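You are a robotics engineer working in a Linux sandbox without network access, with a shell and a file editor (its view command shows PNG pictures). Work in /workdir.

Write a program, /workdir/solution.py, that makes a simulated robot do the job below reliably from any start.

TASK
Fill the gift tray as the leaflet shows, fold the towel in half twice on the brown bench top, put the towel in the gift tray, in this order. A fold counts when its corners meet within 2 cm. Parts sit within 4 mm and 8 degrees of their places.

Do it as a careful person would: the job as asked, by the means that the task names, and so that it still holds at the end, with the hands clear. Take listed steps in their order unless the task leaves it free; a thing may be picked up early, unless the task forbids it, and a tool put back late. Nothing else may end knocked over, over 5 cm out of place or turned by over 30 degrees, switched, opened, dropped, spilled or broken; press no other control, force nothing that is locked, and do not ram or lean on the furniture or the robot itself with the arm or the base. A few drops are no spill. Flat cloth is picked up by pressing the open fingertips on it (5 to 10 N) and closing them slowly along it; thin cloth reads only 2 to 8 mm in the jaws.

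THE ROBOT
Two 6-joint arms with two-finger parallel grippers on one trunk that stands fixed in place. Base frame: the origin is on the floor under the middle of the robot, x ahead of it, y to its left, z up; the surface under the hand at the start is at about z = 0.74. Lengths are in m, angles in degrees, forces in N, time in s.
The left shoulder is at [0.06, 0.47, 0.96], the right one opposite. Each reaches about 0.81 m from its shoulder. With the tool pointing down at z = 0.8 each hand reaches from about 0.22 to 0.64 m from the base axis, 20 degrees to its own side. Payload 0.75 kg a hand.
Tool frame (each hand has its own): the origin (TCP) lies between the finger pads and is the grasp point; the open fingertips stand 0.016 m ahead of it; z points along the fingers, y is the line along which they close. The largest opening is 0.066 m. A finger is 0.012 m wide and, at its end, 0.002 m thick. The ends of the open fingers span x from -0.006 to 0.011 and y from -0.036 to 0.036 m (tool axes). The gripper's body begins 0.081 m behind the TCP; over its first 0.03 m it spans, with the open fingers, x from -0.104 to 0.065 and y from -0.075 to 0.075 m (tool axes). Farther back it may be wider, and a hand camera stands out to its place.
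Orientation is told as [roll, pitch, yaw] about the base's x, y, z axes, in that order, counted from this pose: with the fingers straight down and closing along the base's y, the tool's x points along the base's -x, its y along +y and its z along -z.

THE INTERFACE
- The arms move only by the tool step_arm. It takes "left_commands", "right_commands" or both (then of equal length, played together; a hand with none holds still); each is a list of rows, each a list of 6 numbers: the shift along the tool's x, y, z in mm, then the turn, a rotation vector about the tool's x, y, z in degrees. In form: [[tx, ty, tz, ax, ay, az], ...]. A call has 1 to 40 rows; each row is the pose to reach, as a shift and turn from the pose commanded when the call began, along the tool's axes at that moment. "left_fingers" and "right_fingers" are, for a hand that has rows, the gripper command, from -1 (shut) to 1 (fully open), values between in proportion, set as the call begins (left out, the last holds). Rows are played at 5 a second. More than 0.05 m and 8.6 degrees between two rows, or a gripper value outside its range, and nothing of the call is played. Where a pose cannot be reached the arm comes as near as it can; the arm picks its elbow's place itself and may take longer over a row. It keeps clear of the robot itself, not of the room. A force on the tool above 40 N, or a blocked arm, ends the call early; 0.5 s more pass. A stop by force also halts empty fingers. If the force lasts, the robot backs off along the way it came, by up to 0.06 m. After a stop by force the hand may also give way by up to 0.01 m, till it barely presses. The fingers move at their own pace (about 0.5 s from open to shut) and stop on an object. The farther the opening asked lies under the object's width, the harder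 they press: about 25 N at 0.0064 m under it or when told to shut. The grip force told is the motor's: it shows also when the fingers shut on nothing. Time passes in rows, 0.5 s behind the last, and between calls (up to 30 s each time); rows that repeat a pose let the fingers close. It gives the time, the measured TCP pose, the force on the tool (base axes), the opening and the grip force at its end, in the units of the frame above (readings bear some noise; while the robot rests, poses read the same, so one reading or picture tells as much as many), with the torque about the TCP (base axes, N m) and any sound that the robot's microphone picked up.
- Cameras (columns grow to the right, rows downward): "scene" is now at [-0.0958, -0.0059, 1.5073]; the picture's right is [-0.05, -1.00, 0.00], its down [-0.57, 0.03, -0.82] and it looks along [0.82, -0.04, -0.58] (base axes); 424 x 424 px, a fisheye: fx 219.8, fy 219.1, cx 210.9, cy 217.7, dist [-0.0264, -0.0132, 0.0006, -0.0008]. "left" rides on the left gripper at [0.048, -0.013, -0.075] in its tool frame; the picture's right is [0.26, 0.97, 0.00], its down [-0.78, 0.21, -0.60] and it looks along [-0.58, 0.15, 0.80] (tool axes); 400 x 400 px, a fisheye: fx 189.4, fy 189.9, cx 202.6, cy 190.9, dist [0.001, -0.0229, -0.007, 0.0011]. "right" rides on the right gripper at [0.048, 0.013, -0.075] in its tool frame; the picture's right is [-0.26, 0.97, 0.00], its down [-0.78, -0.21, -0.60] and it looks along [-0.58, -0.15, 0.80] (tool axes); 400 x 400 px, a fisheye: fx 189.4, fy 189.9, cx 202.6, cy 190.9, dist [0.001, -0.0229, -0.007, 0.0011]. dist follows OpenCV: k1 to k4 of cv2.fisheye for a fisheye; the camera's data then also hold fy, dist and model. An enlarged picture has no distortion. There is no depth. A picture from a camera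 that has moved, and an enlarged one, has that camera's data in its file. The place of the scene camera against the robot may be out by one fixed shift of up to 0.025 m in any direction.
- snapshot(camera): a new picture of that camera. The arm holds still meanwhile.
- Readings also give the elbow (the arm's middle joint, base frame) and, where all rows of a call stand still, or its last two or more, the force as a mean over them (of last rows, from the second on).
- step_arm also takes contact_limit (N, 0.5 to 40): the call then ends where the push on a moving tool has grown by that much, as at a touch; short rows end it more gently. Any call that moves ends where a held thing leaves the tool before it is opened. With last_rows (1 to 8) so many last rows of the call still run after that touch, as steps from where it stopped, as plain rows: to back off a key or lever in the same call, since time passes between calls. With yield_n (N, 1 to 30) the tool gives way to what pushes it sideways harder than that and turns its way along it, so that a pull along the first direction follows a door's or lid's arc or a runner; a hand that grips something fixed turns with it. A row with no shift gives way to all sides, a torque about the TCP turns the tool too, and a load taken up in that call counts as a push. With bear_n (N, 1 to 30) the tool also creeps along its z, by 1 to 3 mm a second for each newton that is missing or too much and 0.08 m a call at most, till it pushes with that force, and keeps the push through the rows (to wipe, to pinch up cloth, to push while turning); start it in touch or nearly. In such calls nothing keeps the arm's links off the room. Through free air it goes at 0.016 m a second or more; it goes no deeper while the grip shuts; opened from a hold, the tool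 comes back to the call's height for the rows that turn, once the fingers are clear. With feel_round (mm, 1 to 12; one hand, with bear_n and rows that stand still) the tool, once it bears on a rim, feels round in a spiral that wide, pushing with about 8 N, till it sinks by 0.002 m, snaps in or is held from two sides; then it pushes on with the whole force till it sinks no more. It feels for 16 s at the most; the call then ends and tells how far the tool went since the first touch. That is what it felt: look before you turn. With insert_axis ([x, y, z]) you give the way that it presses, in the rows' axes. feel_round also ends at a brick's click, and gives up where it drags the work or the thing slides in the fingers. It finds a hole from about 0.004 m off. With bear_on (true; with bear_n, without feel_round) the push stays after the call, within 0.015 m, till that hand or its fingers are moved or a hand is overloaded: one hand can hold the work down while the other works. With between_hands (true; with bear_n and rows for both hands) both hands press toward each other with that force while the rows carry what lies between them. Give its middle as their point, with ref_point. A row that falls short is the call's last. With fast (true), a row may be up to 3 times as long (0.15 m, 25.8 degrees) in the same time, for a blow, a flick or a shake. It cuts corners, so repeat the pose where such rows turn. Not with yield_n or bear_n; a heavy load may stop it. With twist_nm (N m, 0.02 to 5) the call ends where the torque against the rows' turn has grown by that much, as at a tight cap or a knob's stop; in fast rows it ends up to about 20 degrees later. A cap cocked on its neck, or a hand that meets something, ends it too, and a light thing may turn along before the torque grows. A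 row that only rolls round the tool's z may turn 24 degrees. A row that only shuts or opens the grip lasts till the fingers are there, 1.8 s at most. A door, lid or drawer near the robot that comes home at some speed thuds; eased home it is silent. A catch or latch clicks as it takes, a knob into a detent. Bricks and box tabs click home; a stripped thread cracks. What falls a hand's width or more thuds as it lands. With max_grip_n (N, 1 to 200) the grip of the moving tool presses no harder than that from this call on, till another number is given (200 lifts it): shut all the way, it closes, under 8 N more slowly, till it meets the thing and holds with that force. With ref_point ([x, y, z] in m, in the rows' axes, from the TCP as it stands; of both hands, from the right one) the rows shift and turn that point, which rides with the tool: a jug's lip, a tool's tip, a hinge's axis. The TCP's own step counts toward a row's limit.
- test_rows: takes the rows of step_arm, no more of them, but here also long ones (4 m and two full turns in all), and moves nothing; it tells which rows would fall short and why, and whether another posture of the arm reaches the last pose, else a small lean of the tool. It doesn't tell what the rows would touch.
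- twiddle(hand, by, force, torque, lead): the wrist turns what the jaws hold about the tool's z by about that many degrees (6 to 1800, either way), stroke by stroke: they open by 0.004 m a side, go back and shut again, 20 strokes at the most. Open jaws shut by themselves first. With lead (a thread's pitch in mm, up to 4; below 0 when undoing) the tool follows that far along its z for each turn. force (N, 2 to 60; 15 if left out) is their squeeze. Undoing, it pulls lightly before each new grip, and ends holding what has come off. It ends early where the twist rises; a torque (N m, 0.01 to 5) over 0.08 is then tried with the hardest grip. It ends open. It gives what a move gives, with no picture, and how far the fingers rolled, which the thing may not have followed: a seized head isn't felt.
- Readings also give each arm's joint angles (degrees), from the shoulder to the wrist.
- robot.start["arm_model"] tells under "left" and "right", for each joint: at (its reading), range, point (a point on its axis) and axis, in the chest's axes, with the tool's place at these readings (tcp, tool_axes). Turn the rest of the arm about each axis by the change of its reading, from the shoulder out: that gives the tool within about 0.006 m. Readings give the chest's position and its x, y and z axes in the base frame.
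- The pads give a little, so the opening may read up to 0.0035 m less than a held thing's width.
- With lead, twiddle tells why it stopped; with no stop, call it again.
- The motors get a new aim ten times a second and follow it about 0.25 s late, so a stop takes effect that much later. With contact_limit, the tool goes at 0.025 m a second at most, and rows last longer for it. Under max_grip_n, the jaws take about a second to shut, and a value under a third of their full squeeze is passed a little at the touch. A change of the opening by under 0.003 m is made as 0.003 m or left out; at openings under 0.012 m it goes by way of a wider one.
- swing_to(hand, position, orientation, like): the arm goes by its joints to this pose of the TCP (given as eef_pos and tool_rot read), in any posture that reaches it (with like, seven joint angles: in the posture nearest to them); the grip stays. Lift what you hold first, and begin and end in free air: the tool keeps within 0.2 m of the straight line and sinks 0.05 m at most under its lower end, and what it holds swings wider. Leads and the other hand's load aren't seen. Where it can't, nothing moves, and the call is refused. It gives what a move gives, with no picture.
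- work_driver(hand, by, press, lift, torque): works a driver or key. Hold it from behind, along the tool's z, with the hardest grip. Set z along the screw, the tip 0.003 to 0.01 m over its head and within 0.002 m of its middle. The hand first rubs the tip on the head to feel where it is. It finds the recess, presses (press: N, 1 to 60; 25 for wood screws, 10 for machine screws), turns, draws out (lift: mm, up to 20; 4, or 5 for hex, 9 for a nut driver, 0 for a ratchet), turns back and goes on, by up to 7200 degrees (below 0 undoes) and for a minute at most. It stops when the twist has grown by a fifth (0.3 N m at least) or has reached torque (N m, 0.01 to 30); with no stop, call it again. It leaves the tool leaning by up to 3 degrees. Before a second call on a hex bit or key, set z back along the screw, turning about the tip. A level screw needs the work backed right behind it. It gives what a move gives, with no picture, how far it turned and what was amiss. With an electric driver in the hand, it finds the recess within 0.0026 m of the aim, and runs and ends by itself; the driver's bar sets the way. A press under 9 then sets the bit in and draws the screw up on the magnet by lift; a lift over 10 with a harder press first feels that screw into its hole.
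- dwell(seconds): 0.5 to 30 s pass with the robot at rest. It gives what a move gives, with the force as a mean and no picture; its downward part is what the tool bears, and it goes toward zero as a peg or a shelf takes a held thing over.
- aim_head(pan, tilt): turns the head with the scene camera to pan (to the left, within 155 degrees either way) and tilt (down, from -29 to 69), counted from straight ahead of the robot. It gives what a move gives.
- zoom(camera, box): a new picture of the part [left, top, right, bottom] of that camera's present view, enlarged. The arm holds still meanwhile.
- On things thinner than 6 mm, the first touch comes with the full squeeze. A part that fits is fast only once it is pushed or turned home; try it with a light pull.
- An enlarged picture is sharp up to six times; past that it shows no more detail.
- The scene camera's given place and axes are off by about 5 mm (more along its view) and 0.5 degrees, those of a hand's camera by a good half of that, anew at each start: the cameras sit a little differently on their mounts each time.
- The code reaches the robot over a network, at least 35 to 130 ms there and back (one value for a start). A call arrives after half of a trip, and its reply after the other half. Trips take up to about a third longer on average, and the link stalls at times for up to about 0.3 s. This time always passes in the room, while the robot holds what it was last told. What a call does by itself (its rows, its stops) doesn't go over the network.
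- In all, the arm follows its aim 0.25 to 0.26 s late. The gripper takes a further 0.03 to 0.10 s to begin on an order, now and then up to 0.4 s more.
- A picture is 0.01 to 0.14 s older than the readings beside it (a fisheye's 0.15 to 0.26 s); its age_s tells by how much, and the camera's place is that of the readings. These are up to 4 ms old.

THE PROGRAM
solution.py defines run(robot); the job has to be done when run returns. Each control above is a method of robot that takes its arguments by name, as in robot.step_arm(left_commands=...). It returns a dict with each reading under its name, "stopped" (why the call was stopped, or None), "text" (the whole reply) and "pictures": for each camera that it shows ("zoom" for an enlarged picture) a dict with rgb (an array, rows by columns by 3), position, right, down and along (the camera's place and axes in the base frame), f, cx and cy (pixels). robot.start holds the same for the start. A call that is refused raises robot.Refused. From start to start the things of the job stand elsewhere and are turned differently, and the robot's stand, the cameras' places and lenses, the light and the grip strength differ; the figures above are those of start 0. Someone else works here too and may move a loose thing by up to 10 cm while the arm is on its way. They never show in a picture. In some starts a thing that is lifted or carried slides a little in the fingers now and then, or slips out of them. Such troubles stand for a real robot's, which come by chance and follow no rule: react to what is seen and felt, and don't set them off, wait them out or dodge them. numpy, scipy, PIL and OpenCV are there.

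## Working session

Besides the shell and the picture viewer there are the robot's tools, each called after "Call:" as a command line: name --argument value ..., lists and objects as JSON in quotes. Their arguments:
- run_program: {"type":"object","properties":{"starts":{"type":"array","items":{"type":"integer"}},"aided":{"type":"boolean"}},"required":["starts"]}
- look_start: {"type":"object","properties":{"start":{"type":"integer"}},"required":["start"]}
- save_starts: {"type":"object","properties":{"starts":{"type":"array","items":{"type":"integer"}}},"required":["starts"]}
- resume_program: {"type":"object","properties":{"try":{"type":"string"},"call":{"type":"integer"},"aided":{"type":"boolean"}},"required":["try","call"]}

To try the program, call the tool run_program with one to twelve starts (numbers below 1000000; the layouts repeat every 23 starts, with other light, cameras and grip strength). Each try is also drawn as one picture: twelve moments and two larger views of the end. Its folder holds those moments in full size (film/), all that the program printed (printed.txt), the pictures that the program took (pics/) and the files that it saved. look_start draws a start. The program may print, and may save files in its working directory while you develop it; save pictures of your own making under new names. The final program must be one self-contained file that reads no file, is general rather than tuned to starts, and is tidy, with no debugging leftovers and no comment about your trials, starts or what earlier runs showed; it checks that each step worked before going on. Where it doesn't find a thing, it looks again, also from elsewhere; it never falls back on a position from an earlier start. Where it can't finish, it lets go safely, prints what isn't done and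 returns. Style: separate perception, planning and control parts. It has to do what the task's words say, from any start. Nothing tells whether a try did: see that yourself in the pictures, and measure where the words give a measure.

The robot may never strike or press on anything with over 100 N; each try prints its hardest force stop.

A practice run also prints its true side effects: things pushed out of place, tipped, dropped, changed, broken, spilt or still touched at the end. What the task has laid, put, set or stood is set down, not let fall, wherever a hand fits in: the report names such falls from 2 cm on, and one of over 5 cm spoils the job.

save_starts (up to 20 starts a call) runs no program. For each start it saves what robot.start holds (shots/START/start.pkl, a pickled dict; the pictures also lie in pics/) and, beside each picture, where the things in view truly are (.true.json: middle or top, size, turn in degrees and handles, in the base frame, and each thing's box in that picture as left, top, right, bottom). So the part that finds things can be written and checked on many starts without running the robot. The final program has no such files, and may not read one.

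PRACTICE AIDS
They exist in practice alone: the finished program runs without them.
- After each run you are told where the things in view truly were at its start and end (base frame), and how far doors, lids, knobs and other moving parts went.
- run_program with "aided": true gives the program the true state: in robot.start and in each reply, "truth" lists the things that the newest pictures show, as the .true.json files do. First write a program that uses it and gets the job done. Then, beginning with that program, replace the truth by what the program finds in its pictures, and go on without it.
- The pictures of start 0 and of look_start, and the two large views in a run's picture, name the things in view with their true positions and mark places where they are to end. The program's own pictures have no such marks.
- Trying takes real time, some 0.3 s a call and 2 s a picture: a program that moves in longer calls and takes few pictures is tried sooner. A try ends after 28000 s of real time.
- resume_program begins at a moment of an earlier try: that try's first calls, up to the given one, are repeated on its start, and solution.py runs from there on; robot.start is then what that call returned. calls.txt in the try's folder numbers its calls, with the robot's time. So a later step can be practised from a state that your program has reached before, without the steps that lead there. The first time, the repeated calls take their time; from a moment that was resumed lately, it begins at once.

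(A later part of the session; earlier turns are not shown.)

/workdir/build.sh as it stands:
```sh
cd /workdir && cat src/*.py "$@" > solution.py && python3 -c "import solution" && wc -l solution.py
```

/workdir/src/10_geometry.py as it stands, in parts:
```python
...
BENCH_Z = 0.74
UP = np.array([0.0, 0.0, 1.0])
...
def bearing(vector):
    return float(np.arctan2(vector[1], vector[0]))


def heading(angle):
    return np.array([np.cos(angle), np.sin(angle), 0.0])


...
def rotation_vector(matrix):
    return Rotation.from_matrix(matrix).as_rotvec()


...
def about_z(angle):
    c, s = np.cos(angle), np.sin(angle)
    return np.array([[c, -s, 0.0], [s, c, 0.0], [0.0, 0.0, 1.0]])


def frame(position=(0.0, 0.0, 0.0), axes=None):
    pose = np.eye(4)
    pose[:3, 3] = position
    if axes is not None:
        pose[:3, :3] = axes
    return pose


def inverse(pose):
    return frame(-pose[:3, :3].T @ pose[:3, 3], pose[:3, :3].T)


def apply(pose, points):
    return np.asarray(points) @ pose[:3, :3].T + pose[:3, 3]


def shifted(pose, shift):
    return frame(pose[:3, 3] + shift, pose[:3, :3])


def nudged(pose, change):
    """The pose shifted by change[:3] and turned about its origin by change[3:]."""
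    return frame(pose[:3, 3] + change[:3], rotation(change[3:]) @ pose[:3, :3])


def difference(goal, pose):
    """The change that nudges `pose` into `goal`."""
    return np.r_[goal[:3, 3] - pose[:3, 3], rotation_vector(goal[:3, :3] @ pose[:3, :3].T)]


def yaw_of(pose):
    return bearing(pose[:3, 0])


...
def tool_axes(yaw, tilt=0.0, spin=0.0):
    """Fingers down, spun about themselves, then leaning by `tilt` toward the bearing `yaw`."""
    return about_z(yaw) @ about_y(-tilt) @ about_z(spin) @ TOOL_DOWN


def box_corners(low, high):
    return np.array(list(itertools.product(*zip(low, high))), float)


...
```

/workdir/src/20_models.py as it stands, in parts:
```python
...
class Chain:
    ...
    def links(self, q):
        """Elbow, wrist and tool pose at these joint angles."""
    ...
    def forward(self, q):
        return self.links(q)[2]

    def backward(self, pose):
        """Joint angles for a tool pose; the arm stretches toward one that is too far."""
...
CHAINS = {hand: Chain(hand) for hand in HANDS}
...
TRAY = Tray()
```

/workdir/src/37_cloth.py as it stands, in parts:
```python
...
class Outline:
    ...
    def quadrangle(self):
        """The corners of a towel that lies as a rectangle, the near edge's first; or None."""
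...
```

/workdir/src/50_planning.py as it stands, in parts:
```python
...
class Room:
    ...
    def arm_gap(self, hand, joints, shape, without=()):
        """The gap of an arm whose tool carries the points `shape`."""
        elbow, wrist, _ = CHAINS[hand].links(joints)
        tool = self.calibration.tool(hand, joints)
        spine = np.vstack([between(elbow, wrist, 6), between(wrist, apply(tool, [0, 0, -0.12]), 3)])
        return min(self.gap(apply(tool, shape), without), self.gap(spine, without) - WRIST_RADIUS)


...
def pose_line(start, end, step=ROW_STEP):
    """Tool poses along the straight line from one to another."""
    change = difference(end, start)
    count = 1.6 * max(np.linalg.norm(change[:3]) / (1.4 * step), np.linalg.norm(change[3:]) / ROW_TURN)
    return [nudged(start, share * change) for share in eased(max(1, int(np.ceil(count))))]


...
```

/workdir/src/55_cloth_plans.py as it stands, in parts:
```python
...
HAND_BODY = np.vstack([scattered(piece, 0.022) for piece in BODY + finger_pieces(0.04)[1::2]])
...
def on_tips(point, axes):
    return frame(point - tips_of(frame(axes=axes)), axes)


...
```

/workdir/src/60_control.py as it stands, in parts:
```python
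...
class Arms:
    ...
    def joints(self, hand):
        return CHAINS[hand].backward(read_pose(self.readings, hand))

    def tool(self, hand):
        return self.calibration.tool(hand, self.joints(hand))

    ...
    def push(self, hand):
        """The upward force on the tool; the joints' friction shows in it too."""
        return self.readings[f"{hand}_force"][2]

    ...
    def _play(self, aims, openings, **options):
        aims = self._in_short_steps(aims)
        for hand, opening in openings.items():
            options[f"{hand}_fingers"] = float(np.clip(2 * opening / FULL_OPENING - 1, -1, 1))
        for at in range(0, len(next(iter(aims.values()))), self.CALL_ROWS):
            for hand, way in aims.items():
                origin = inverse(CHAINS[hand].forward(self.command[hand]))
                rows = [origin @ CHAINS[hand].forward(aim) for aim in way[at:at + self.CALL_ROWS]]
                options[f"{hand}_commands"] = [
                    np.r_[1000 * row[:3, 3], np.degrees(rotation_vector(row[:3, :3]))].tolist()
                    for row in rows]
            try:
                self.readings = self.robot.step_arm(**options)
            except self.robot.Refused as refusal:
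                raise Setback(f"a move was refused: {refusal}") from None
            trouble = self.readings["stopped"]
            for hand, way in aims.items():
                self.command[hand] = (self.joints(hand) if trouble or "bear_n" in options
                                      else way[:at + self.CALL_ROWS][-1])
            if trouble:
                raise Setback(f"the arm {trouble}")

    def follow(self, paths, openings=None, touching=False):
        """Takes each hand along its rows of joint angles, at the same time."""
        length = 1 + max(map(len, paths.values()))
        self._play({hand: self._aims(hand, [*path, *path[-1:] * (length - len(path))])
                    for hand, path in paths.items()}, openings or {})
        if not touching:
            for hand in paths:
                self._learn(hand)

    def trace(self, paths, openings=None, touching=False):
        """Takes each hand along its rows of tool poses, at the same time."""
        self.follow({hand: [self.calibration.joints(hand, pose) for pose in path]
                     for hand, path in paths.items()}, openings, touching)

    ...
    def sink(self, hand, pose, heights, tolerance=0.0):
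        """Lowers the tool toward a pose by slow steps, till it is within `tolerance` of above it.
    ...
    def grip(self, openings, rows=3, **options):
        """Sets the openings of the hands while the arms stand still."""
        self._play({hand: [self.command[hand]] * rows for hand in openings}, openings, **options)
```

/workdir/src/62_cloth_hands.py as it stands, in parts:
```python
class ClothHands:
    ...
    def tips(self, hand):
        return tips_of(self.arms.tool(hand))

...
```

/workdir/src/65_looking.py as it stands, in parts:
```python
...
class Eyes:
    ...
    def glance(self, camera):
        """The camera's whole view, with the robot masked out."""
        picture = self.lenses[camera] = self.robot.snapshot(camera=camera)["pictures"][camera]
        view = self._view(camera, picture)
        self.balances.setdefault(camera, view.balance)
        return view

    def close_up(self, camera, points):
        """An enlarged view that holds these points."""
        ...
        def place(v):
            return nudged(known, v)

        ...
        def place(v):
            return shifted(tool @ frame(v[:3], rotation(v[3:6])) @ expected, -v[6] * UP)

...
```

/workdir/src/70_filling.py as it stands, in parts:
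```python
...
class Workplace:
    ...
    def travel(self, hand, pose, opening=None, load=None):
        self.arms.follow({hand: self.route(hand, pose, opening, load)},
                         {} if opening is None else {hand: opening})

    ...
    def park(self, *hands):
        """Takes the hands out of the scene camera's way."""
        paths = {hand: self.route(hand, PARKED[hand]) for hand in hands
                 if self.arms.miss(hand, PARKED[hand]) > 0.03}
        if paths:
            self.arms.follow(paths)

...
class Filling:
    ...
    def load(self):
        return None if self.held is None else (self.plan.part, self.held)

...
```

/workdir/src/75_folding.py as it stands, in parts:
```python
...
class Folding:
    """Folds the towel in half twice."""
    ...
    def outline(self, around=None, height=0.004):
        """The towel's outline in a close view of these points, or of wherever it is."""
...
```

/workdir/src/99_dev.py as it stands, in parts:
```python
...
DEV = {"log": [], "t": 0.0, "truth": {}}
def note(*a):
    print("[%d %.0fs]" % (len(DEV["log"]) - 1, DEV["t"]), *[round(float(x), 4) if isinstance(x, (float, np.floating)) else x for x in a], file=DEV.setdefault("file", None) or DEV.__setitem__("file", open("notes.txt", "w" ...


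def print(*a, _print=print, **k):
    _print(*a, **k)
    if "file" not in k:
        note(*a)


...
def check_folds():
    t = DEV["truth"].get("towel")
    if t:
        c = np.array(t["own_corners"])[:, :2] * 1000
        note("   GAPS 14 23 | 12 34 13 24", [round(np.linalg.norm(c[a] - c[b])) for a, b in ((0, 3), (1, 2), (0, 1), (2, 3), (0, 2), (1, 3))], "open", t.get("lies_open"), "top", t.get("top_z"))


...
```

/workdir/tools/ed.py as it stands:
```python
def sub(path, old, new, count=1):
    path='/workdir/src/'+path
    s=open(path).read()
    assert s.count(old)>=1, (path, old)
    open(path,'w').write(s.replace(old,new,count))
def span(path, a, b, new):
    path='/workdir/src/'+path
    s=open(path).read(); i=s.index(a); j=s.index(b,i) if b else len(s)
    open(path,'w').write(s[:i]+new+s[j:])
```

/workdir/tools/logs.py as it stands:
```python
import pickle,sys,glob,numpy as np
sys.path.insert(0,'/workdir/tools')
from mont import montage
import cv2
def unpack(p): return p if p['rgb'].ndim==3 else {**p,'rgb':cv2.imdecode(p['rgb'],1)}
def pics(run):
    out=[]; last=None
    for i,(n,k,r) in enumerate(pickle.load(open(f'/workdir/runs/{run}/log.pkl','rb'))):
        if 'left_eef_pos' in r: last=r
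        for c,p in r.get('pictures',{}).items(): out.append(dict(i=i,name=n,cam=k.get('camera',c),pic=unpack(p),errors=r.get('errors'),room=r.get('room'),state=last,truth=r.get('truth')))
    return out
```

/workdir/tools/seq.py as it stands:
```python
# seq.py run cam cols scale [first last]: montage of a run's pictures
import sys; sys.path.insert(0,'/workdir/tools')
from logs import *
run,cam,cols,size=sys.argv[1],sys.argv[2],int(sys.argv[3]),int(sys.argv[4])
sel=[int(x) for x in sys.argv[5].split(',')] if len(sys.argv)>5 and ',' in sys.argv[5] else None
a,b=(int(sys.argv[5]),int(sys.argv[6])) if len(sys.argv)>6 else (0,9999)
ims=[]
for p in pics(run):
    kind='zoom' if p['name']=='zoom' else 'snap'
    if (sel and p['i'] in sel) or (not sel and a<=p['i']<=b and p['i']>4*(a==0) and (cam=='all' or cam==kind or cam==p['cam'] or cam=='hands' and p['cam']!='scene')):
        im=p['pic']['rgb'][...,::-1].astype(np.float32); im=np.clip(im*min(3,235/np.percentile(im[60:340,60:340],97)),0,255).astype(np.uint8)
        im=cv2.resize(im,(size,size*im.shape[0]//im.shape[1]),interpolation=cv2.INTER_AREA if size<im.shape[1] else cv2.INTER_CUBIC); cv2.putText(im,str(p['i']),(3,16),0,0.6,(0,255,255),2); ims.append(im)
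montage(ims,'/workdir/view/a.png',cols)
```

```bash
cd /workdir; sed -n 58,69p src/20_models.py; cat > exp/s1.py <<'EOF'
rad = np.radians


def C():
    return np.array(DEV["truth"]["towel"]["own_corners"])


def peek(f, tag="", box=((0.24, -0.1, 0.74), (0.56, 0.13, 0.80))):
    f.eyes.close_up("scene", box_corners(*box))
    c = C()
    note(tag, (c * 1000 - [0, 0, 740]).round().astype(int).tolist(), "tips", (1000 * (f.hands.tips("right") - [0, 0, BENCH_Z])).round().astype(int).tolist(), f.arms.opening("right"))


def jaw_pose(low, yaw, lean, opening, spin):
    axes = tool_axes(yaw, lean, spin)
    tip = min((axes @ [0.003, side * opening / 2, 0.017] for side in (-1, 1)), key=lambda tip: tip[2])
    return frame(low - tip, axes)


def rel(tag, yaw):
    c = C()
    d = (c - c[1]) @ about_z(yaw) * 1000
    note("   ", tag, "rel to c2", d.round().astype(int).tolist())
    check_folds()


def scoop(f, mid, yaw, spin, depth=0.04, height=0.014):
    ax = heading(yaw)
    def pose(opening, h=height, press=0.0):
        lean = np.arcsin(h / opening)
        return jaw_pose(mid + (depth - opening * np.cos(lean)) * ax - press * UP, yaw, lean, opening, spin)
    first = pose(0.066, 0.018)
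    note("reach", [round(np.degrees(f.room.reach("right", pose(o)))) for o in (0.066, 0.04, 0.024)])
    f.place.travel("right", shifted(first, 0.08 * UP), 0.066)
    f.arms.sink("right", first, (0.05, 0.03, 0.01))
    f.arms.grip({"right": 0.066}, 5, bear_n=7, insert_axis=(first[:3, :3].T @ -UP).tolist())
    peek(f, "pressed")
    f.eyes.glance("right")
    for opening in (0.052, 0.038, 0.026):
        f.arms.trace({"right": pose_line(f.arms.tool("right"), pose(opening, press=0.004), 0.01)}, {"right": opening}, touching=True)
        peek(f, "o%d" % (1000 * opening))
    f.eyes.glance("right")
    f.arms.grip({"right": 0.0}, 6, max_grip_n=40)
    peek(f, "shut")
    return np.arcsin(height / 0.026)


def experiment(place):
    f = Folding(place)
    q = f.outline(height=0.012).quadrangle()
    yaw = bearing(q[2:].mean(0) - q[:2].mean(0))
    mid = q[:2].mean(0)
    rel("start", yaw)
    spin = max((np.pi / 2, -np.pi / 2), key=lambda s: f.room.reach("right", jaw_pose(mid, yaw, 0.5, 0.03, s)))
    lean = scoop(f, mid, yaw, spin)
    tray = f.room.poses[TRAY]
    bay = apply(tray, TRAY.BAY)
    way = max((yaw_of(tray) + np.pi / 2, yaw_of(tray) - np.pi / 2), key=lambda a: heading(a) @ (bay - CHAINS["right"].shoulder))
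    note("bay", bay * 1000, np.degrees(way))
    def key(origin, yaw, ahead, height, lean):
        return jaw_pose(origin + ahead * heading(yaw) + height * UP, yaw, lean, 0.0, spin)
    def go(poses, step=0.014):
        path, last = [], f.arms.tool("right")
        for p in poses:
            n = int(max(np.linalg.norm(difference(p, last)[:3]) / step, np.linalg.norm(difference(p, last)[3:]) / 0.08)) + 1
            path += [nudged(last, difference(p, last) * (i + 1) / n) for i in range(n)]
            last = p
        reach = np.degrees(min(f.room.reach("right", p) for p in path))
        gap = 1000 * min(f.room.arm_gap("right", f.room.calibration.joints("right", p), HAND_BODY) for p in path)
        note("   reach", reach, "gap", gap)
        assert reach > 2 and gap > 3
        f.arms.trace({"right": path})
    go([key(mid, yaw, 0.03, 0.05, lean), key(mid, yaw, 0.07, 0.14, lean)])
    peek(f, "peel", ((0.24, -0.1, 0.74), (0.56, 0.13, 0.9)))
    go([key(mid, yaw, 0.15, 0.29, lean)])
    peek(f, "hang", ((0.34, -0.1, 0.74), (0.56, 0.13, 1.0)))
    f.eyes.glance("left")
    box = (bay - [0.17, 0.15, 0], bay + [0.17, 0.15, 0.1])
    go([key(bay, way, 0.08, 0.29, lean)], 0.02)
    peek(f, "over", box)
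    go([key(bay, way, 0.08, 0.235, lean), key(bay, way, 0.04, 0.19, lean), key(bay, way, -0.04, 0.12, lean)])
    peek(f, "half", box)
    go([key(bay, way, -0.08, 0.06, lean), key(bay, way, -0.095, 0.02, lean)])
    peek(f, "low", box)
    f.eyes.glance("right")
    f.arms.grip({"right": 0.025}, 4)
    peek(f, "open", box)
    go([f.arms.tool("right") @ frame([0, 0, -0.08])], 0.01)
    peek(f, "back", box)
    f.eyes.glance("right")
    place.park("right")
    peek(f, "off", box)
    rel("end", way)
EOF
sh build.sh exp/s1.py
```

```text
CHAINS = {hand: Chain(hand) for hand in HANDS}

# One finger as (tool x, distance outward from the jaw's face, tool z) in mm: blade and root.
FINGER = [np.array(piece) / 1000 for piece in (
    [(10, 0, 16), (-4, 0, 18), (10, 3, 16), (-4, 3, 18), (-27, 5, -55), (-27, 12, -55),
     (20, 4, -42), (22, 27, -42), (0, 28, -55)],
    [(26, 5, -44), (28, 31, -42), (26, 5, -60), (28, 33, -60), (-27, 5, -55), (-27, 30, -55),
     (-14, 3, -74), (-14, 34, -74), (14, 3, -74), (14, 34, -74)])]


# The gripper's rail, its bracket and its camera.
2647 solution.py
```

Call:
resume_program --try "041_start7" --call 302 --aided true

```text
start 7: the program ran to its end; ended at 579 s after 14 calls; force stops 1, the hardest at 40 N; side effects: hair towel is still touched; picture: runs/042_start7/film.png
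truly, at the start (base frame, m): gift tray middle [0.491, -0.361, 0.76], turned 92.0 degrees; hair mask jar middle [0.285, -0.173, 0.765], turned 172.0 degrees; shampoo bar box middle [0.525, -0.011, 0.775], turned -5.0 degrees; hair oil bottle middle [0.431, 0.008, 0.785], turned -104.0 degrees; hair tie box middle [0.51, -0.147, 0.78], turned -41.0 degrees; hair mist bottle middle [0.614, -0.089, 0.789], turned -109.0 degrees; conditioner bottle middle [0.623, -0.163, 0.799], turned 27.0 degrees; towel middle [0.433, 0.261, 0.757], its own corners [[0.295, 0.322, 0.743], [0.431, 0.282, 0.743], [0.604, 0.21, 0.743], [0.375, 0.106, 0.743]], 36% lying open; brown bench top top [0.605, 0.02, 0.74], turned -90.0 degrees; gift tray top [0.49, -0.328, 0.744], turned 92.0 degrees
truly, at the end (base frame, m): gift tray middle [0.493, -0.361, 0.76], turned 92.0 degrees; hair mask jar middle [0.619, -0.444, 0.769], turned -157.0 degrees; shampoo bar box middle [0.561, -0.446, 0.779], turned 92.0 degrees; hair oil bottle middle [0.515, -0.448, 0.789], turned -148.0 degrees; towel middle [0.409, 0.024, 0.752], its own corners [[0.297, -0.035, 0.755], [0.301, -0.049, 0.743], [0.319, -0.05, 0.748], [0.295, -0.064, 0.75]], 29% lying open; brown bench top top [0.605, 0.02, 0.74], turned -90.0 degrees; gift tray top [0.492, -0.328, 0.744], turned 92.0 degrees
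 2609, in experiment | line 2594, in scoop | line 1727, in trace | line 1719, in follow | line 1714, in _play | <run_path>.Setback: the arm stopped in row 3 (right hand): the force on the tool passed its limit at 40 N (the readings are from after the stop); the commanded pose is now the measured one
```

```bash
cd /workdir; r=$(ls runs | tail -1); grep -v "sink\|  at " runs/$r/notes.txt | sed 's/array//g' | cut -c1-260; python3 tools/seq.py $r all 5 320 6 99
```

```text
[6 560s]    towel [[305, -38, 17], [307, -51, 3], [325, -52, 8], [301, -66, 11]]
[6 560s]     start rel to c2 [[0, 13, 14], [0, 0, 0], [18, -3, 5], [-8, -14, 8]]
[6 560s]    GAPS 14 23 | 12 34 13 24 [28, 18, 13, 28, 24, 16] open 0.29 top 0.771
[6 560s] reach [22, 22, 21]
[12 577s] pressed [[305, -38, 16], [307, -51, 3], [325, -52, 8], [301, -66, 11]] tips [294, 4, 8] 0.0659
[14 579s]  2609, in experiment | line 2594, in scoop | line 1727, in trace | line 1719, in follow | line 1714, in _play | <run_path>.Setback: the arm stopped in row 3 (right hand): the force on the tool passed its limit at 40 N (the readings are from after the
[14 579s] real 29.7279 cpu 1.0595
```

View /workdir/view/a.png

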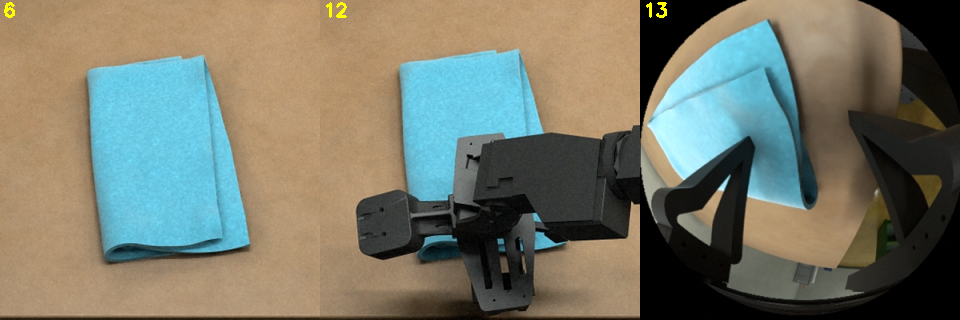

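```bash
cd /workdir; cat > /tmp/e.py <<'EOF'
exec(open('/workdir/tools/ed.py').read())
sub('60_control.py','def follow(self, paths, openings=None, touching=False):','def follow(self, paths, openings=None, touching=False, **options):')
sub('60_control.py','for hand, path in paths.items()}, openings or {})','for hand, path in paths.items()}, openings or {}, **options)')
sub('60_control.py','def trace(self, paths, openings=None, touching=False):','def trace(self, paths, openings=None, touching=False, **options):')
sub('60_control.py','for hand, path in paths.items()}, openings, touching)','for hand, path in paths.items()}, openings, touching, **options)')
s=open('/workdir/exp/s1.py').read()
a=s.index('def scoop'); b=s.index('def experiment')
s=s[:a]+'''def scoop(f, mid, yaw, spin, depth=0.04, height=0.017):
    ax = heading(yaw)
    def pose(opening, h=height, z=0.0):
        lean = np.arcsin(h / opening)
        return jaw_pose(mid + (depth - opening * np.cos(lean)) * ax + z * UP, yaw, lean, opening, spin)
    def low():
        t, o = f.arms.tool("right"), f.arms.opening("right")
        return min(apply(t, [[0.003, side * o / 2, 0.017] for side in (-1, 1)])[:, 2]) - BENCH_Z
    first = pose(0.066, 0.02)
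    note("reach", [round(np.degrees(f.room.reach("right", pose(o)))) for o in (0.066, 0.04, 0.024)])
    f.place.travel("right", shifted(first, 0.08 * UP), 0.066)
    f.arms.sink("right", first, (0.05, 0.03, 0.01))
    def pressing():
        return dict(bear_n=7, insert_axis=(f.arms.tool("right")[:3, :3].T @ -UP).tolist())
    f.arms.grip({"right": 0.066}, 8, **pressing())
    note("low", 1000 * low(), f.arms.push("right"))
    for opening in (0.052, 0.038, 0.026):
        path = pose_line(f.arms.tool("right"), pose(opening, z=low()), 0.01)
        f.arms.trace({"right": path + path[-1:] * 4}, {"right": opening}, touching=True, **pressing())
        peek(f, "o%d" % (1000 * opening))
        note("low", 1000 * low(), f.arms.push("right"))
        f.eyes.glance("right")
    f.arms.grip({"right": 0.0}, 6, max_grip_n=40, **pressing())
    peek(f, "shut")
    f.eyes.glance("right")
    return np.arcsin(height / 0.026)


'''+s[b:]
open('/workdir/exp/s1.py','w').write(s)
EOF
python3 /tmp/e.py; sh build.sh exp/s1.py
```

```text
2654 solution.py
```

Call:
resume_program --try "041_start7" --call 302 --aided true

```text
start 7: the program ran to its end; ended at 590 s after 29 calls; force stops 0; side effects: hair towel is still touched; picture: runs/043_start7/film.png
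truly, at the start (base frame, m): gift tray middle [0.491, -0.361, 0.76], turned 92.0 degrees; hair mask jar middle [0.285, -0.173, 0.765], turned 172.0 degrees; shampoo bar box middle [0.525, -0.011, 0.775], turned -5.0 degrees; hair oil bottle middle [0.431, 0.008, 0.785], turned -104.0 degrees; hair tie box middle [0.51, -0.147, 0.78], turned -41.0 degrees; hair mist bottle middle [0.614, -0.089, 0.789], turned -109.0 degrees; conditioner bottle middle [0.623, -0.163, 0.799], turned 27.0 degrees; towel middle [0.433, 0.261, 0.757], its own corners [[0.295, 0.322, 0.743], [0.431, 0.282, 0.743], [0.604, 0.21, 0.743], [0.375, 0.106, 0.743]], 36% lying open; brown bench top top [0.605, 0.02, 0.74], turned -90.0 degrees; gift tray top [0.49, -0.328, 0.744], turned 92.0 degrees
truly, at the end (base frame, m): gift tray middle [0.493, -0.361, 0.76], turned 92.0 degrees; hair mask jar middle [0.619, -0.444, 0.769], turned -157.0 degrees; shampoo bar box middle [0.561, -0.446, 0.779], turned 92.0 degrees; hair oil bottle middle [0.515, -0.448, 0.789], turned -148.0 degrees; hair tie box middle [0.467, -0.45, 0.784], turned -88.0 degrees; towel middle [0.413, 0.024, 0.753], its own corners [[0.298, -0.034, 0.769], [0.305, -0.041, 0.743], [0.322, -0.05, 0.748], [0.297, -0.057, 0.743]], 28% lying open; brown bench top top [0.605, 0.02, 0.74], turned -90.0 degrees; gift tray top [0.492, -0.328, 0.744], turned 92.0 degrees
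Traceback (most recent call last): | line 2547, in run | line 2640, in experiment | line 2633, in go | line 1727, in trace | line 1719, in follow | line 1708, in _play | <run_path>.Setback: a move was refused: row 6 steps farther than a row can; nothing moved
```

```bash
cd /workdir; r=$(ls runs | tail -1); grep -v "sink\|  at " runs/$r/notes.txt | sed 's/array//g' | cut -c1-260; python3 tools/seq.py $r all 5 320 7 99
```

```text
[6 560s]    towel [[305, -38, 17], [307, -51, 3], [325, -52, 8], [301, -66, 11]]
[6 560s]     start rel to c2 [[0, 13, 14], [0, 0, 0], [18, -3, 5], [-8, -14, 8]]
[6 560s]    GAPS 14 23 | 12 34 13 24 [28, 18, 13, 28, 24, 16] open 0.29 top 0.771
[6 560s] reach [22, 22, 20]
[11 578s] low -0.23 9.4
[13 580s] o52 [[305, -36, 15], [309, -49, 3], [327, -51, 8], [302, -64, 11]] tips [311, 7, 8] 0.0523
[13 580s] low -0.231 13.0
[16 582s] o38 [[303, -29, 16], [305, -43, 3], [323, -46, 8], [298, -57, 10]] tips [317, 16, 9] 0.0382
[16 582s] low 0.4304 17.0
[19 584s] o26 [[304, -29, 22], [306, -40, 3], [324, -46, 8], [298, -56, 7]] tips [321, 15, 8] 0.0257
[19 584s] low 0.7303 5.7
[22 587s] shut [[300, -26, 23], [305, -37, 3], [323, -45, 8], [297, -53, 6]] tips [322, 15, 7] 0.0105
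[23 587s] bay [ 487.2 -327.7  744. ] 2.0537
[23 587s]    reach 21.4445 gap 10.3325
[25 588s] peel [[298, -34, 28], [305, -41, 3], [322, -50, 8], [297, -57, 3]] tips [320, 9, 16] 0.009
[25 588s]    reach 22.7982 gap 17.0003
[27 589s] hang [[298, -34, 29], [305, -41, 3], [322, -50, 8], [297, -57, 3]] tips [320, 9, 16] 0.009
[28 589s]    reach 22.9256 gap 20.2495
[28 589s] Traceback (most recent call last): | line 2547, in run | line 2640, in experiment | line 2633, in go | line 1727, in trace | line 1719, in follow | line 1708, in _play | <run_path>.Setback: a move was refused: row 6 steps farther than a row can; noth
[28 589s] real 74.0662 cpu 1.2496
```

View /workdir/view/a.png

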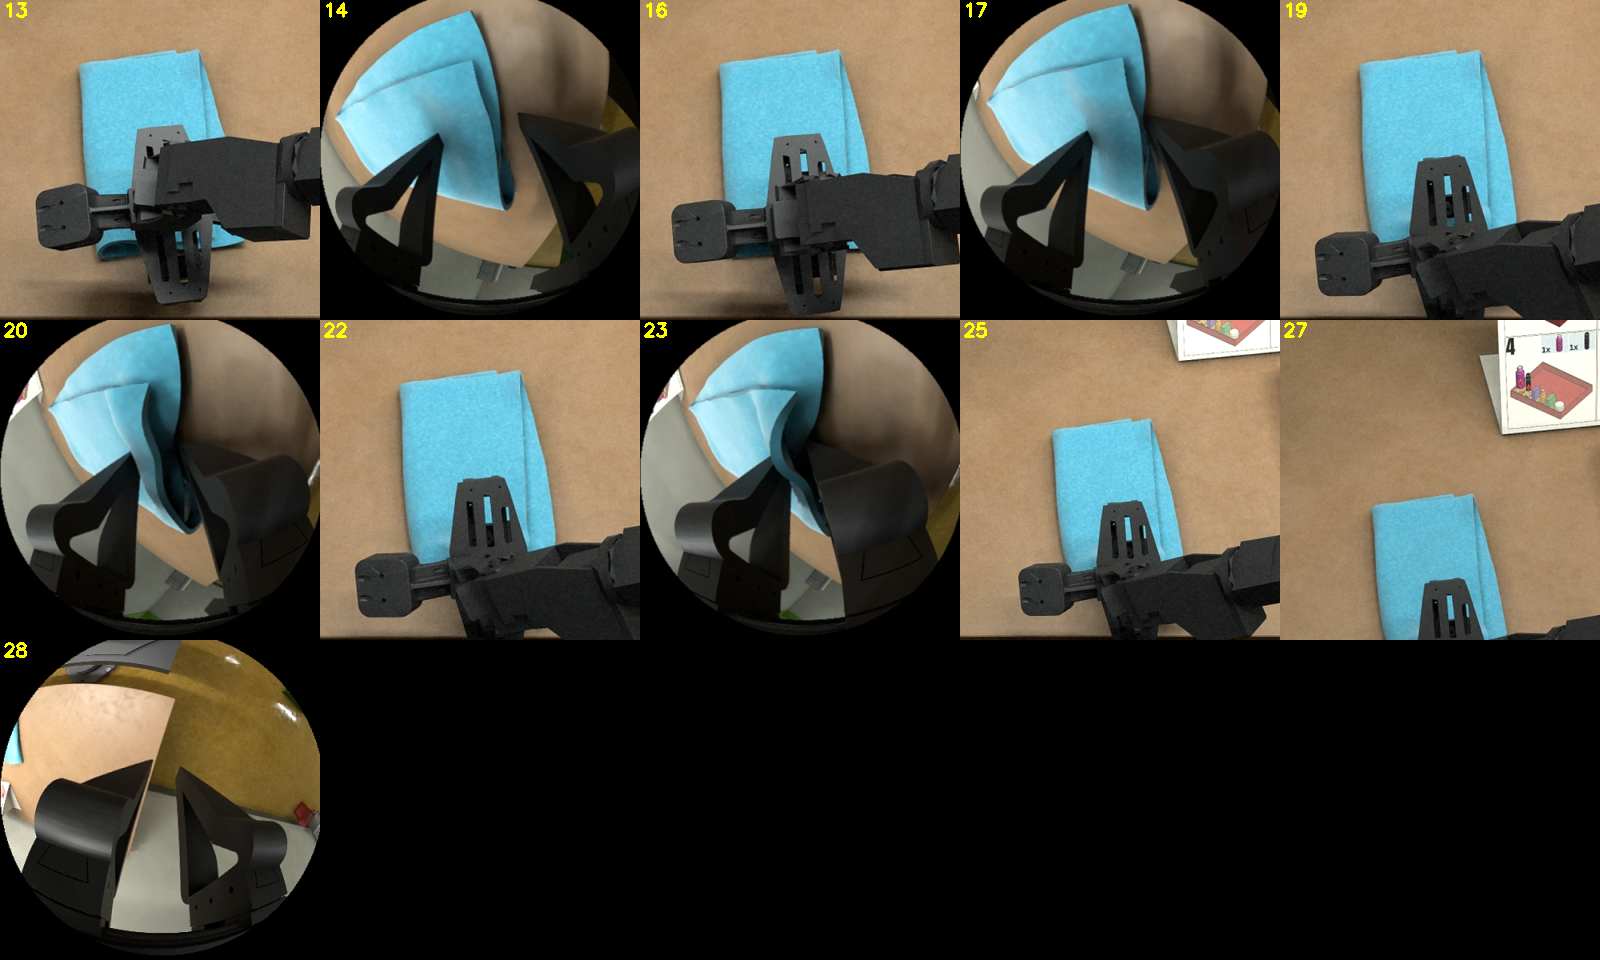

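```bash
cd /workdir; python3 - <<'EOF'
import pickle,numpy as np
L=pickle.load(open('runs/043_start7/log.pkl','rb'))
for i in (12,21,24,26):
    n,kw,r=L[i]
    print(i,n,{k:(len(v) if k.endswith('commands') else v) for k,v in kw.items()}); print(np.round(kw['right_commands'][-1],1)); print(r['text'][:420]); print(r['stopped'])
EOF
```

```text
12 step_arm {'bear_n': 7, 'insert_axis': [-0.009356480408799776, 0.29969931811923867, 0.9539878274869251], 'right_fingers': 0.5757575757575757, 'right_commands': 6}
[ -0.5 -16.7   0.2   2.6  -0.7   1.1]
time_s: 579.7
left_eef_pos: [0.279, 0.6201, 1.0636]
left_tool_rot: [-0.2, -2.1, -2.2]
left_force: [2.3, 1.7, 0.1]
left_mean force: [3.59, 1.86, 0.17]
left_torque: [0.02, -0.05, -0.01]
left_width: 0.0179
left_grasp_force: 0.2
left_joint angles: [-35.4, -18.7, 0.0, 108.7, 1.4, 88.5, -37.7]
left_elbow: [0.0281, 0.447, 1.263]
right_eef_pos: [0.2966, 0.0181, 0.7653]
right_tool_rot: [-19.8, -3.0, 99.8]
right_force: [-6.2, 
None
21 step_arm {'max_grip_n': 40, 'bear_n': 7, 'insert_axis': [0.023444266708598702, 0.6443756709077426, 0.7643496327602263], 'right_fingers': -1.0, 'right_commands': 6}
[0. 0. 0. 0. 0. 0.]
time_s: 586.9
left_eef_pos: [0.279, 0.62, 1.064]
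left_tool_rot: [-0.1, -2.1, -2.2]
left_force: [2.5, 1.4, -0.4]
left_mean force: [2.97, 1.45, -0.07]
left_torque: [0.01, -0.02, 0.03]
left_width: 0.0179
left_grasp_force: 0.0
left_joint angles: [-35.5, -18.8, 0.0, 108.7, 1.4, 88.5, -37.7]
left_elbow: [0.027, 0.4469, 1.2629]
right_eef_pos: [0.2985, 0.0219, 0.7574]
right_tool_rot: [-39.0, -2.3, 100.5]
right_force: [-0.9, 
None
24 step_arm {'right_commands': 13}
[  -2.9 -128.4  -95.4    2.    -0.9    0.5]
time_s: 588.4
left_eef_pos: [0.279, 0.62, 1.064]
left_tool_rot: [-0.1, -2.1, -2.2]
left_force: [2.4, 1.9, 0.3]
left_torque: [0.01, -0.06, 0.01]
left_width: 0.0179
left_grasp_force: 0.1
left_joint angles: [-35.5, -18.8, 0.0, 108.7, 1.4, 88.5, -37.7]
left_elbow: [0.027, 0.4469, 1.2629]
right_eef_pos: [0.2973, 0.0169, 0.766]
right_tool_rot: [-38.3, -1.7, 99.9]
right_force: [4.5, 13.7, -9.1]
right_torque: [0.2, 0.11, 0.1
None
26 step_arm {'right_commands': 25}
[  -0.6 -154.7  -54.2    0.9    0.6   -1.2]
time_s: 589.4
left_eef_pos: [0.2789, 0.62, 1.0641]
left_tool_rot: [-0.1, -2.1, -2.2]
left_force: [2.0, 1.5, -0.4]
left_torque: [0.05, -0.07, 0.02]
left_width: 0.0179
left_grasp_force: 0.1
left_joint angles: [-35.5, -18.8, 0.0, 108.7, 1.4, 88.5, -37.7]
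left_elbow: [0.027, 0.4469, 1.2629]
right_eef_pos: [0.2971, 0.0164, 0.766]
right_tool_rot: [-38.3, -1.6, 99.9]
right_force: [4.1, 13.1, -9.0]
right_torque: [0.17, 0.11,
None
```

```bash
cd /workdir; python3 - <<'EOF'
import pickle,numpy as np
L=pickle.load(open('runs/043_start7/log.pkl','rb'))
for i in (24,26):
    n,kw,r=L[i]
    t=r['text']; print(t[t.index('right_torque'):]); print(np.round(kw['right_commands'][:3],1))
EOF
```

```text
right_torque: [0.2, 0.11, 0.19]
right_width: 0.009
right_grasp_force: 26.0
right_joint angles: [75.9, 45.6, 0.0, 87.4, -55.2, 42.7, 17.1]
right_elbow: [0.123, -0.2219, 1.127]
right hand out of reach, approached as far as the arm can: row 2 (row 2: the arm would meet the robot's body; short by 0.005 m and 0.0 degrees)
right joints allow a turn about the tool's z of: [150.0, -10.0]
chest position: [-0.0001, 0.0, 0.9599]
chest axes: [[1.0, 0.0, 0.0], [0.0, 1.0, 0.0], [0.0, 0.0, 1.0]]
head pan, tilt: [0.0, 49.9]
[[ -4.3 -17.4 -20.2   0.8  -0.9   0.6]
 [ -3.  -22.6 -29.4   0.8  -0.6   0.4]
 [ -1.7 -28.  -38.6   0.8  -0.4   0.3]]
right_torque: [0.17, 0.11, 0.12]
right_width: 0.009
right_grasp_force: 26.5
right_joint angles: [75.9, 45.6, 0.0, 87.5, -55.2, 42.7, 17.1]
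right_elbow: [0.1219, -0.2221, 1.1281]
right hand out of reach, approached as far as the arm can: row 1 (row 1: the arm would meet the robot's body; short by 0.035 m and 1.0 degrees)
right joints allow a turn about the tool's z of: [150.0, -10.0]
chest position: [-0.0001, 0.0, 0.9599]
chest axes: [[1.0, 0.0, 0.0], [0.0, 1.0, 0.0], [0.0, 0.0, 1.0]]
head pan, tilt: [0.0, 49.9]
[[-2.1 28.3 21.7 -0.2  0.2  0.7]
 [-2.3 58.1 42.3 -0.6  0.2  1.3]
 [-0.6 89.1 61.6 -1.2  0.2  1.9]]
```

```bash
cd /workdir; cat > exp/b1.py <<'EOF'
import re
def experiment(place):
    arms = place.arms
    place.travel("right", on_tips(np.array([0.42, -0.05, 0.95]), tool_axes(0, 0.5, np.pi / 2)))
    origin = inverse(CHAINS["right"].forward(arms.command["right"]))
    for y, z, lean, spin in [(0.02, z, 40, 90) for z in (0.75, 0.77, 0.79, 0.82, 0.86, 0.92, 1.0)] + [(y, 0.77, 40, 90) for y in (-0.25, -0.12, 0.1)] + [(0.02, 0.77, l, s) for l, s in ((20, 90), (0, 90), (0, 0), (40, 0), (55, 90))] + [(-0.12, 0.86, 40, 90), (-0.25, 0.86, 40, 90)]:
        xs = np.arange(0.40, 0.10, -0.01)
        poses = [frame([x, y, z], tool_axes(0, np.radians(lean), np.radians(spin))) for x in xs]
        rows = [np.r_[1000 * (origin @ p)[:3, 3], np.degrees(rotation_vector((origin @ p)[:3, :3]))].tolist() for p in poses]
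        t = place.robot.test_rows(right_commands=rows)["text"]
        m = re.search(r"row (\d+): ([^;]*);", t)
        if m:
            p = poses[int(m.group(1)) - 1]
            e, w, _ = CHAINS["right"].links(CHAINS["right"].backward(p))
            note(y, z, lean, spin, "x", round(p[0, 3], 2), "wrist", (w * 1000).round(), m.group(2)[-30:], "gap", round(1000 * place.room.arm_gap("right", CHAINS["right"].backward(p), HAND_BODY)))
        else:
            note(y, z, lean, spin, t[:200])
EOF
sh build.sh exp/b1.py
```

```text
2571 solution.py
```

Call:
resume_program --try "041_start7" --call 302 --aided true

```text
start 7: the program ran to its end; ended at 571 s after 22 calls; force stops 0; side effects: none; picture: runs/044_start7/film.png
truly, at the start (base frame, m): gift tray middle [0.491, -0.361, 0.76], turned 92.0 degrees; hair mask jar middle [0.285, -0.173, 0.765], turned 172.0 degrees; shampoo bar box middle [0.525, -0.011, 0.775], turned -5.0 degrees; hair oil bottle middle [0.431, 0.008, 0.785], turned -104.0 degrees; hair tie box middle [0.51, -0.147, 0.78], turned -41.0 degrees; hair mist bottle middle [0.614, -0.089, 0.789], turned -109.0 degrees; conditioner bottle middle [0.623, -0.163, 0.799], turned 27.0 degrees; towel middle [0.433, 0.261, 0.757], its own corners [[0.295, 0.322, 0.743], [0.431, 0.282, 0.743], [0.604, 0.21, 0.743], [0.375, 0.106, 0.743]], 36% lying open; brown bench top top [0.605, 0.02, 0.74], turned -90.0 degrees; gift tray top [0.49, -0.328, 0.744], turned 92.0 degrees
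truly, at the end (base frame, m): gift tray middle [0.493, -0.361, 0.76], turned 92.0 degrees; shampoo bar box middle [0.561, -0.446, 0.779], turned 92.0 degrees; hair oil bottle middle [0.515, -0.448, 0.789], turned -148.0 degrees; hair tie box middle [0.467, -0.45, 0.784], turned -88.0 degrees; hair mist bottle middle [0.422, -0.452, 0.793], turned 178.0 degrees; conditioner bottle middle [0.37, -0.453, 0.803], turned -60.0 degrees; towel middle [0.414, 0.024, 0.752], its own corners [[0.305, -0.038, 0.757], [0.307, -0.051, 0.743], [0.325, -0.052, 0.748], [0.301, -0.066, 0.751]], 29% lying open; brown bench top top [0.605, 0.02, 0.74], turned -90.0 degrees; gift tray top [0.492, -0.328, 0.744], turned 92.0 degrees
```

```bash
cd /workdir; r=$(ls runs | tail -1); grep -v "sink\|  at " runs/$r/notes.txt | sed 's/array//g' | cut -c1-260
```

```text
[6 568s] 0.02 0.75 40 90 x 0.3 wrist [172.  20. 903.] rm would meet the robot's body gap -2
[7 568s] 0.02 0.77 40 90 x 0.3 wrist [172.  20. 923.] rm would meet the robot's body gap 9
[8 568s] 0.02 0.79 40 90 x 0.3 wrist [172.  20. 943.] rm would meet the robot's body gap 18
[9 568s] 0.02 0.82 40 90 x 0.29 wrist [162.  20. 973.] rm would meet the robot's body gap 30
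[10 568s] 0.02 0.86 40 90 every row is in reach
[11 568s] 0.02 0.92 40 90 every row is in reach
[12 568s] 0.02 1.0 40 90 every row is in reach
[13 568s] -0.25 0.77 40 90 x 0.3 wrist [ 172. -250.  923.] rm would meet the robot's body gap 9
[14 568s] -0.12 0.77 40 90 x 0.3 wrist [ 172. -120.  923.] rm would meet the robot's body gap 9
[15 568s] 0.1 0.77 40 90 x 0.4 wrist [271.  97. 923.] its end (1 is at the shoulder) gap 30
[16 568s] 0.02 0.77 20 90 x 0.28 wrist [212.  20. 958.] rm would meet the robot's body gap 18
[17 568s] 0.02 0.77 0 90 x 0.21 wrist [210.  20. 970.] rm would meet the robot's body gap 13
[18 568s] 0.02 0.77 0 0 x 0.2 wrist [200.  20. 970.] rm would meet the robot's body gap 10
[19 568s] 0.02 0.77 40 0 x 0.28 wrist [152.  20. 923.] rm would meet the robot's body gap 9
[20 568s] 0.02 0.77 55 90 x 0.33 wrist [166.  20. 885.] rm would meet the robot's body gap 12
[21 568s] -0.12 0.86 40 90 every row is in reach
[22 568s] -0.25 0.86 40 90 every row is in reach
[22 568s] real 19.0568 cpu 0.7384
```

```bash
cd /workdir; cat > /tmp/e.py <<'EOF'
exec(open('/workdir/tools/ed.py').read())
sub('60_control.py','''            trouble = self.readings["stopped"]
''','''            trouble = self.readings["stopped"] or (
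                "did not get there" if "out of reach" in self.readings["text"] else None)
''')
s=open('/workdir/exp/s1.py').read()
s=s.replace("go([key(mid, yaw, 0.03, 0.05, lean), key","go([shifted(f.arms.tool('right'), [0.012, 0.0, 0.008]), key(mid, yaw, 0.06, 0.05, lean), key").replace("key(mid, yaw, 0.07, 0.14, lean)","key(mid, yaw, 0.09, 0.14, lean)")
open('/workdir/exp/s1.py','w').write(s)
EOF
python3 /tmp/e.py; sh build.sh exp/s1.py
```

```text
2655 solution.py
```

Call:
resume_program --try "041_start7" --call 302 --aided true

```text
start 7: the program ran to its end; ended at 584 s after 18 calls; force stops 0; side effects: hair towel is still touched; picture: runs/045_start7/film.png
truly, at the start (base frame, m): gift tray middle [0.491, -0.361, 0.76], turned 92.0 degrees; hair mask jar middle [0.285, -0.173, 0.765], turned 172.0 degrees; shampoo bar box middle [0.525, -0.011, 0.775], turned -5.0 degrees; hair oil bottle middle [0.431, 0.008, 0.785], turned -104.0 degrees; hair tie box middle [0.51, -0.147, 0.78], turned -41.0 degrees; hair mist bottle middle [0.614, -0.089, 0.789], turned -109.0 degrees; conditioner bottle middle [0.623, -0.163, 0.799], turned 27.0 degrees; towel middle [0.433, 0.261, 0.757], its own corners [[0.295, 0.322, 0.743], [0.431, 0.282, 0.743], [0.604, 0.21, 0.743], [0.375, 0.106, 0.743]], 36% lying open; brown bench top top [0.605, 0.02, 0.74], turned -90.0 degrees; gift tray top [0.49, -0.328, 0.744], turned 92.0 degrees
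truly, at the end (base frame, m): gift tray middle [0.493, -0.361, 0.76], turned 92.0 degrees; hair mask jar middle [0.619, -0.444, 0.769], turned -157.0 degrees; shampoo bar box middle [0.561, -0.446, 0.779], turned 92.0 degrees; hair oil bottle middle [0.515, -0.448, 0.789], turned -148.0 degrees; hair tie box middle [0.467, -0.45, 0.784], turned -88.0 degrees; towel middle [0.415, 0.025, 0.752], its own corners [[0.305, -0.032, 0.761], [0.306, -0.045, 0.743], [0.324, -0.049, 0.748], [0.299, -0.059, 0.748]], 29% lying open; brown bench top top [0.605, 0.02, 0.74], turned -90.0 degrees; gift tray top [0.492, -0.328, 0.744], turned 92.0 degrees
Traceback (most recent call last): | line 2548, in run | line 2617, in experiment | line 2600, in scoop | line 1728, in trace | line 1720, in follow | line 1715, in _play | <run_path>.Setback: the arm did not get there
```

```bash
cd /workdir; r=$(ls runs | tail -1); grep -v "sink\|  at " runs/$r/notes.txt | sed 's/array//g' | cut -c1-200 | tail -n +11; python3 tools/seq.py $r all 5 320 23 99
```

```text
[18 584s] real 38.8131 cpu 0.9757Traceback (most recent call last):
  File "/workdir/tools/seq.py", line 13, in <module>
    montage(ims,'/workdir/view/a.png',cols)
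    ~~~~~~~^^^^^^^^^^^^^^^^^^^^^^^^^^^^^^^^
  File "/workdir/tools/mont.py", line 9, in montage
    H=max(i.shape[0] for i in ims);W=max(i.shape[1] for i in ims)
ValueError: max() iterable argument is empty
```

View /workdir/view/a.png

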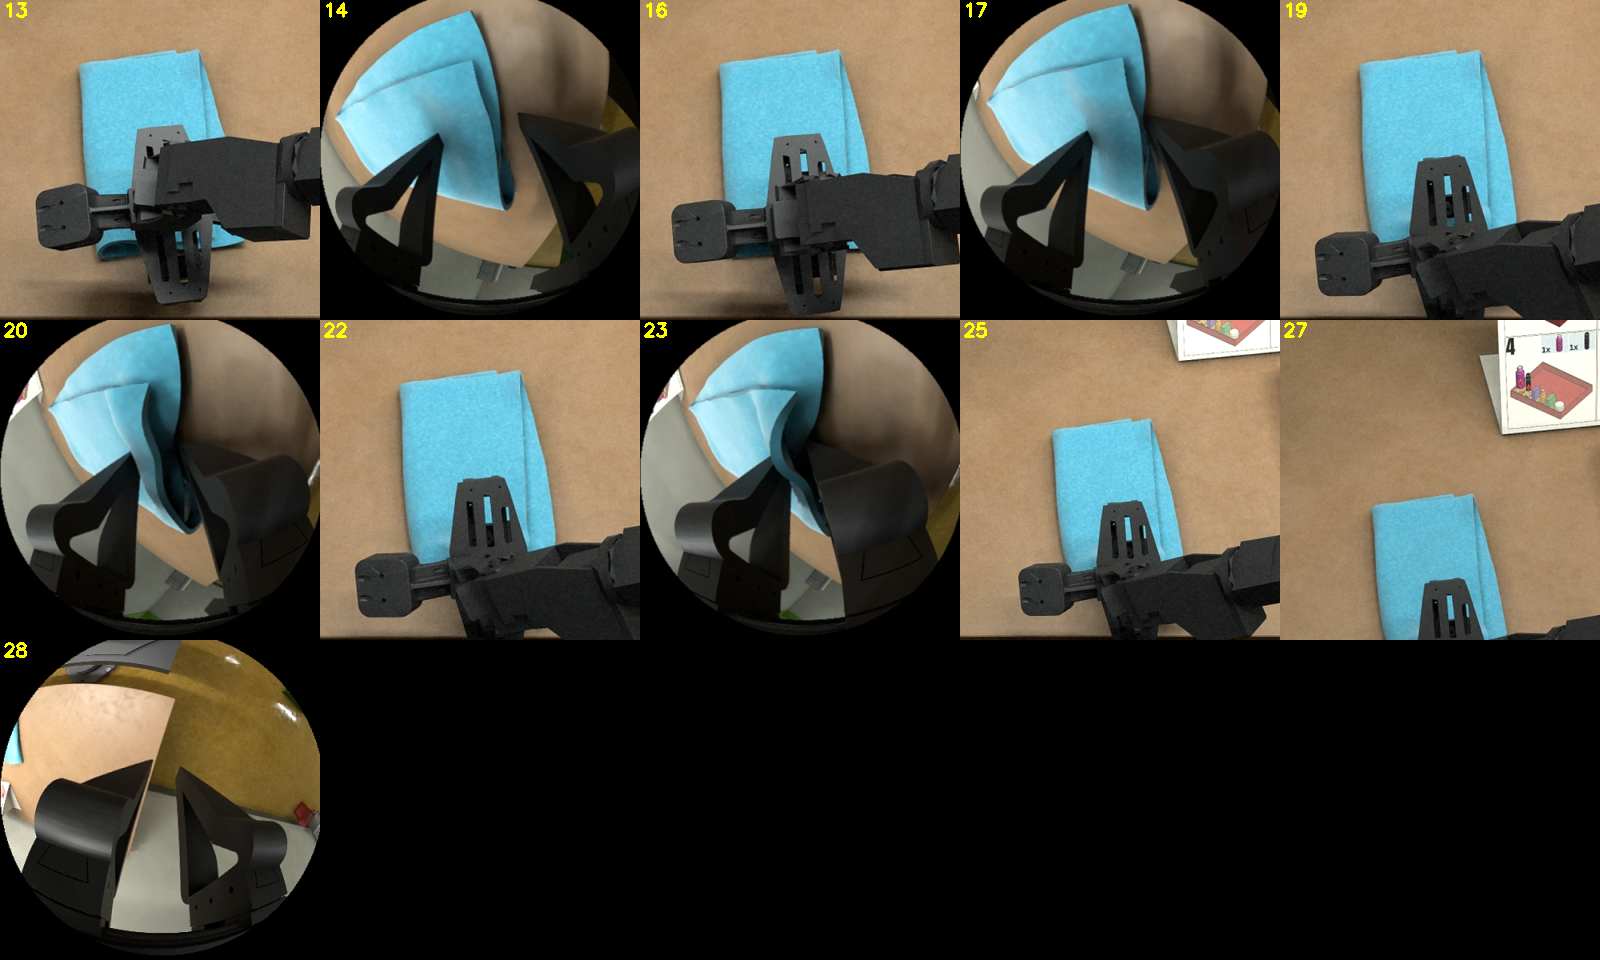

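```bash
cd /workdir; sed -i 's/(0.052, 0.038, 0.026)/(0.052, 0.040, 0.032)/; s/depth=0.04,/depth=0.047,/; s#height / 0.026#height / 0.032#' exp/s1.py; sh build.sh exp/s1.py
```

```text
2655 solution.py
```

Call:
resume_program --try "041_start7" --call 302 --aided true

```text
start 7: the program ran to its end; ended at 621 s after 42 calls; force stops 0; side effects: none; picture: runs/046_start7/film.png
truly, at the start (base frame, m): gift tray middle [0.491, -0.361, 0.76], turned 92.0 degrees; hair mask jar middle [0.285, -0.173, 0.765], turned 172.0 degrees; shampoo bar box middle [0.525, -0.011, 0.775], turned -5.0 degrees; hair oil bottle middle [0.431, 0.008, 0.785], turned -104.0 degrees; hair tie box middle [0.51, -0.147, 0.78], turned -41.0 degrees; hair mist bottle middle [0.614, -0.089, 0.789], turned -109.0 degrees; conditioner bottle middle [0.623, -0.163, 0.799], turned 27.0 degrees; towel middle [0.433, 0.261, 0.757], its own corners [[0.295, 0.322, 0.743], [0.431, 0.282, 0.743], [0.604, 0.21, 0.743], [0.375, 0.106, 0.743]], 36% lying open; brown bench top top [0.605, 0.02, 0.74], turned -90.0 degrees; gift tray top [0.49, -0.328, 0.744], turned 92.0 degrees
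truly, at the end (base frame, m): gift tray middle [0.493, -0.361, 0.76], turned 92.0 degrees; hair mask jar middle [0.619, -0.444, 0.769], turned -157.0 degrees; shampoo bar box middle [0.561, -0.446, 0.779], turned 92.0 degrees; hair oil bottle middle [0.515, -0.448, 0.789], turned -148.0 degrees; hair tie box middle [0.467, -0.45, 0.784], turned -88.0 degrees; hair mist bottle middle [0.422, -0.452, 0.793], turned 178.0 degrees; conditioner bottle middle [0.37, -0.453, 0.803], turned -60.0 degrees; towel middle [0.471, -0.314, 0.759], its own corners [[0.355, -0.369, 0.751], [0.371, -0.343, 0.747], [0.401, -0.393, 0.747], [0.361, -0.399, 0.748]], 27% lying open; brown bench top top [0.605, 0.02, 0.74], turned -90.0 degrees; gift tray top [0.492, -0.328, 0.744], turned 92.0 degrees; sun fluid box middle [0.535, -0.82, 0.789], turned -75.0 degrees; wide lock lid middle [0.45, -0.895, 0.757], turned -99.0 degrees
```

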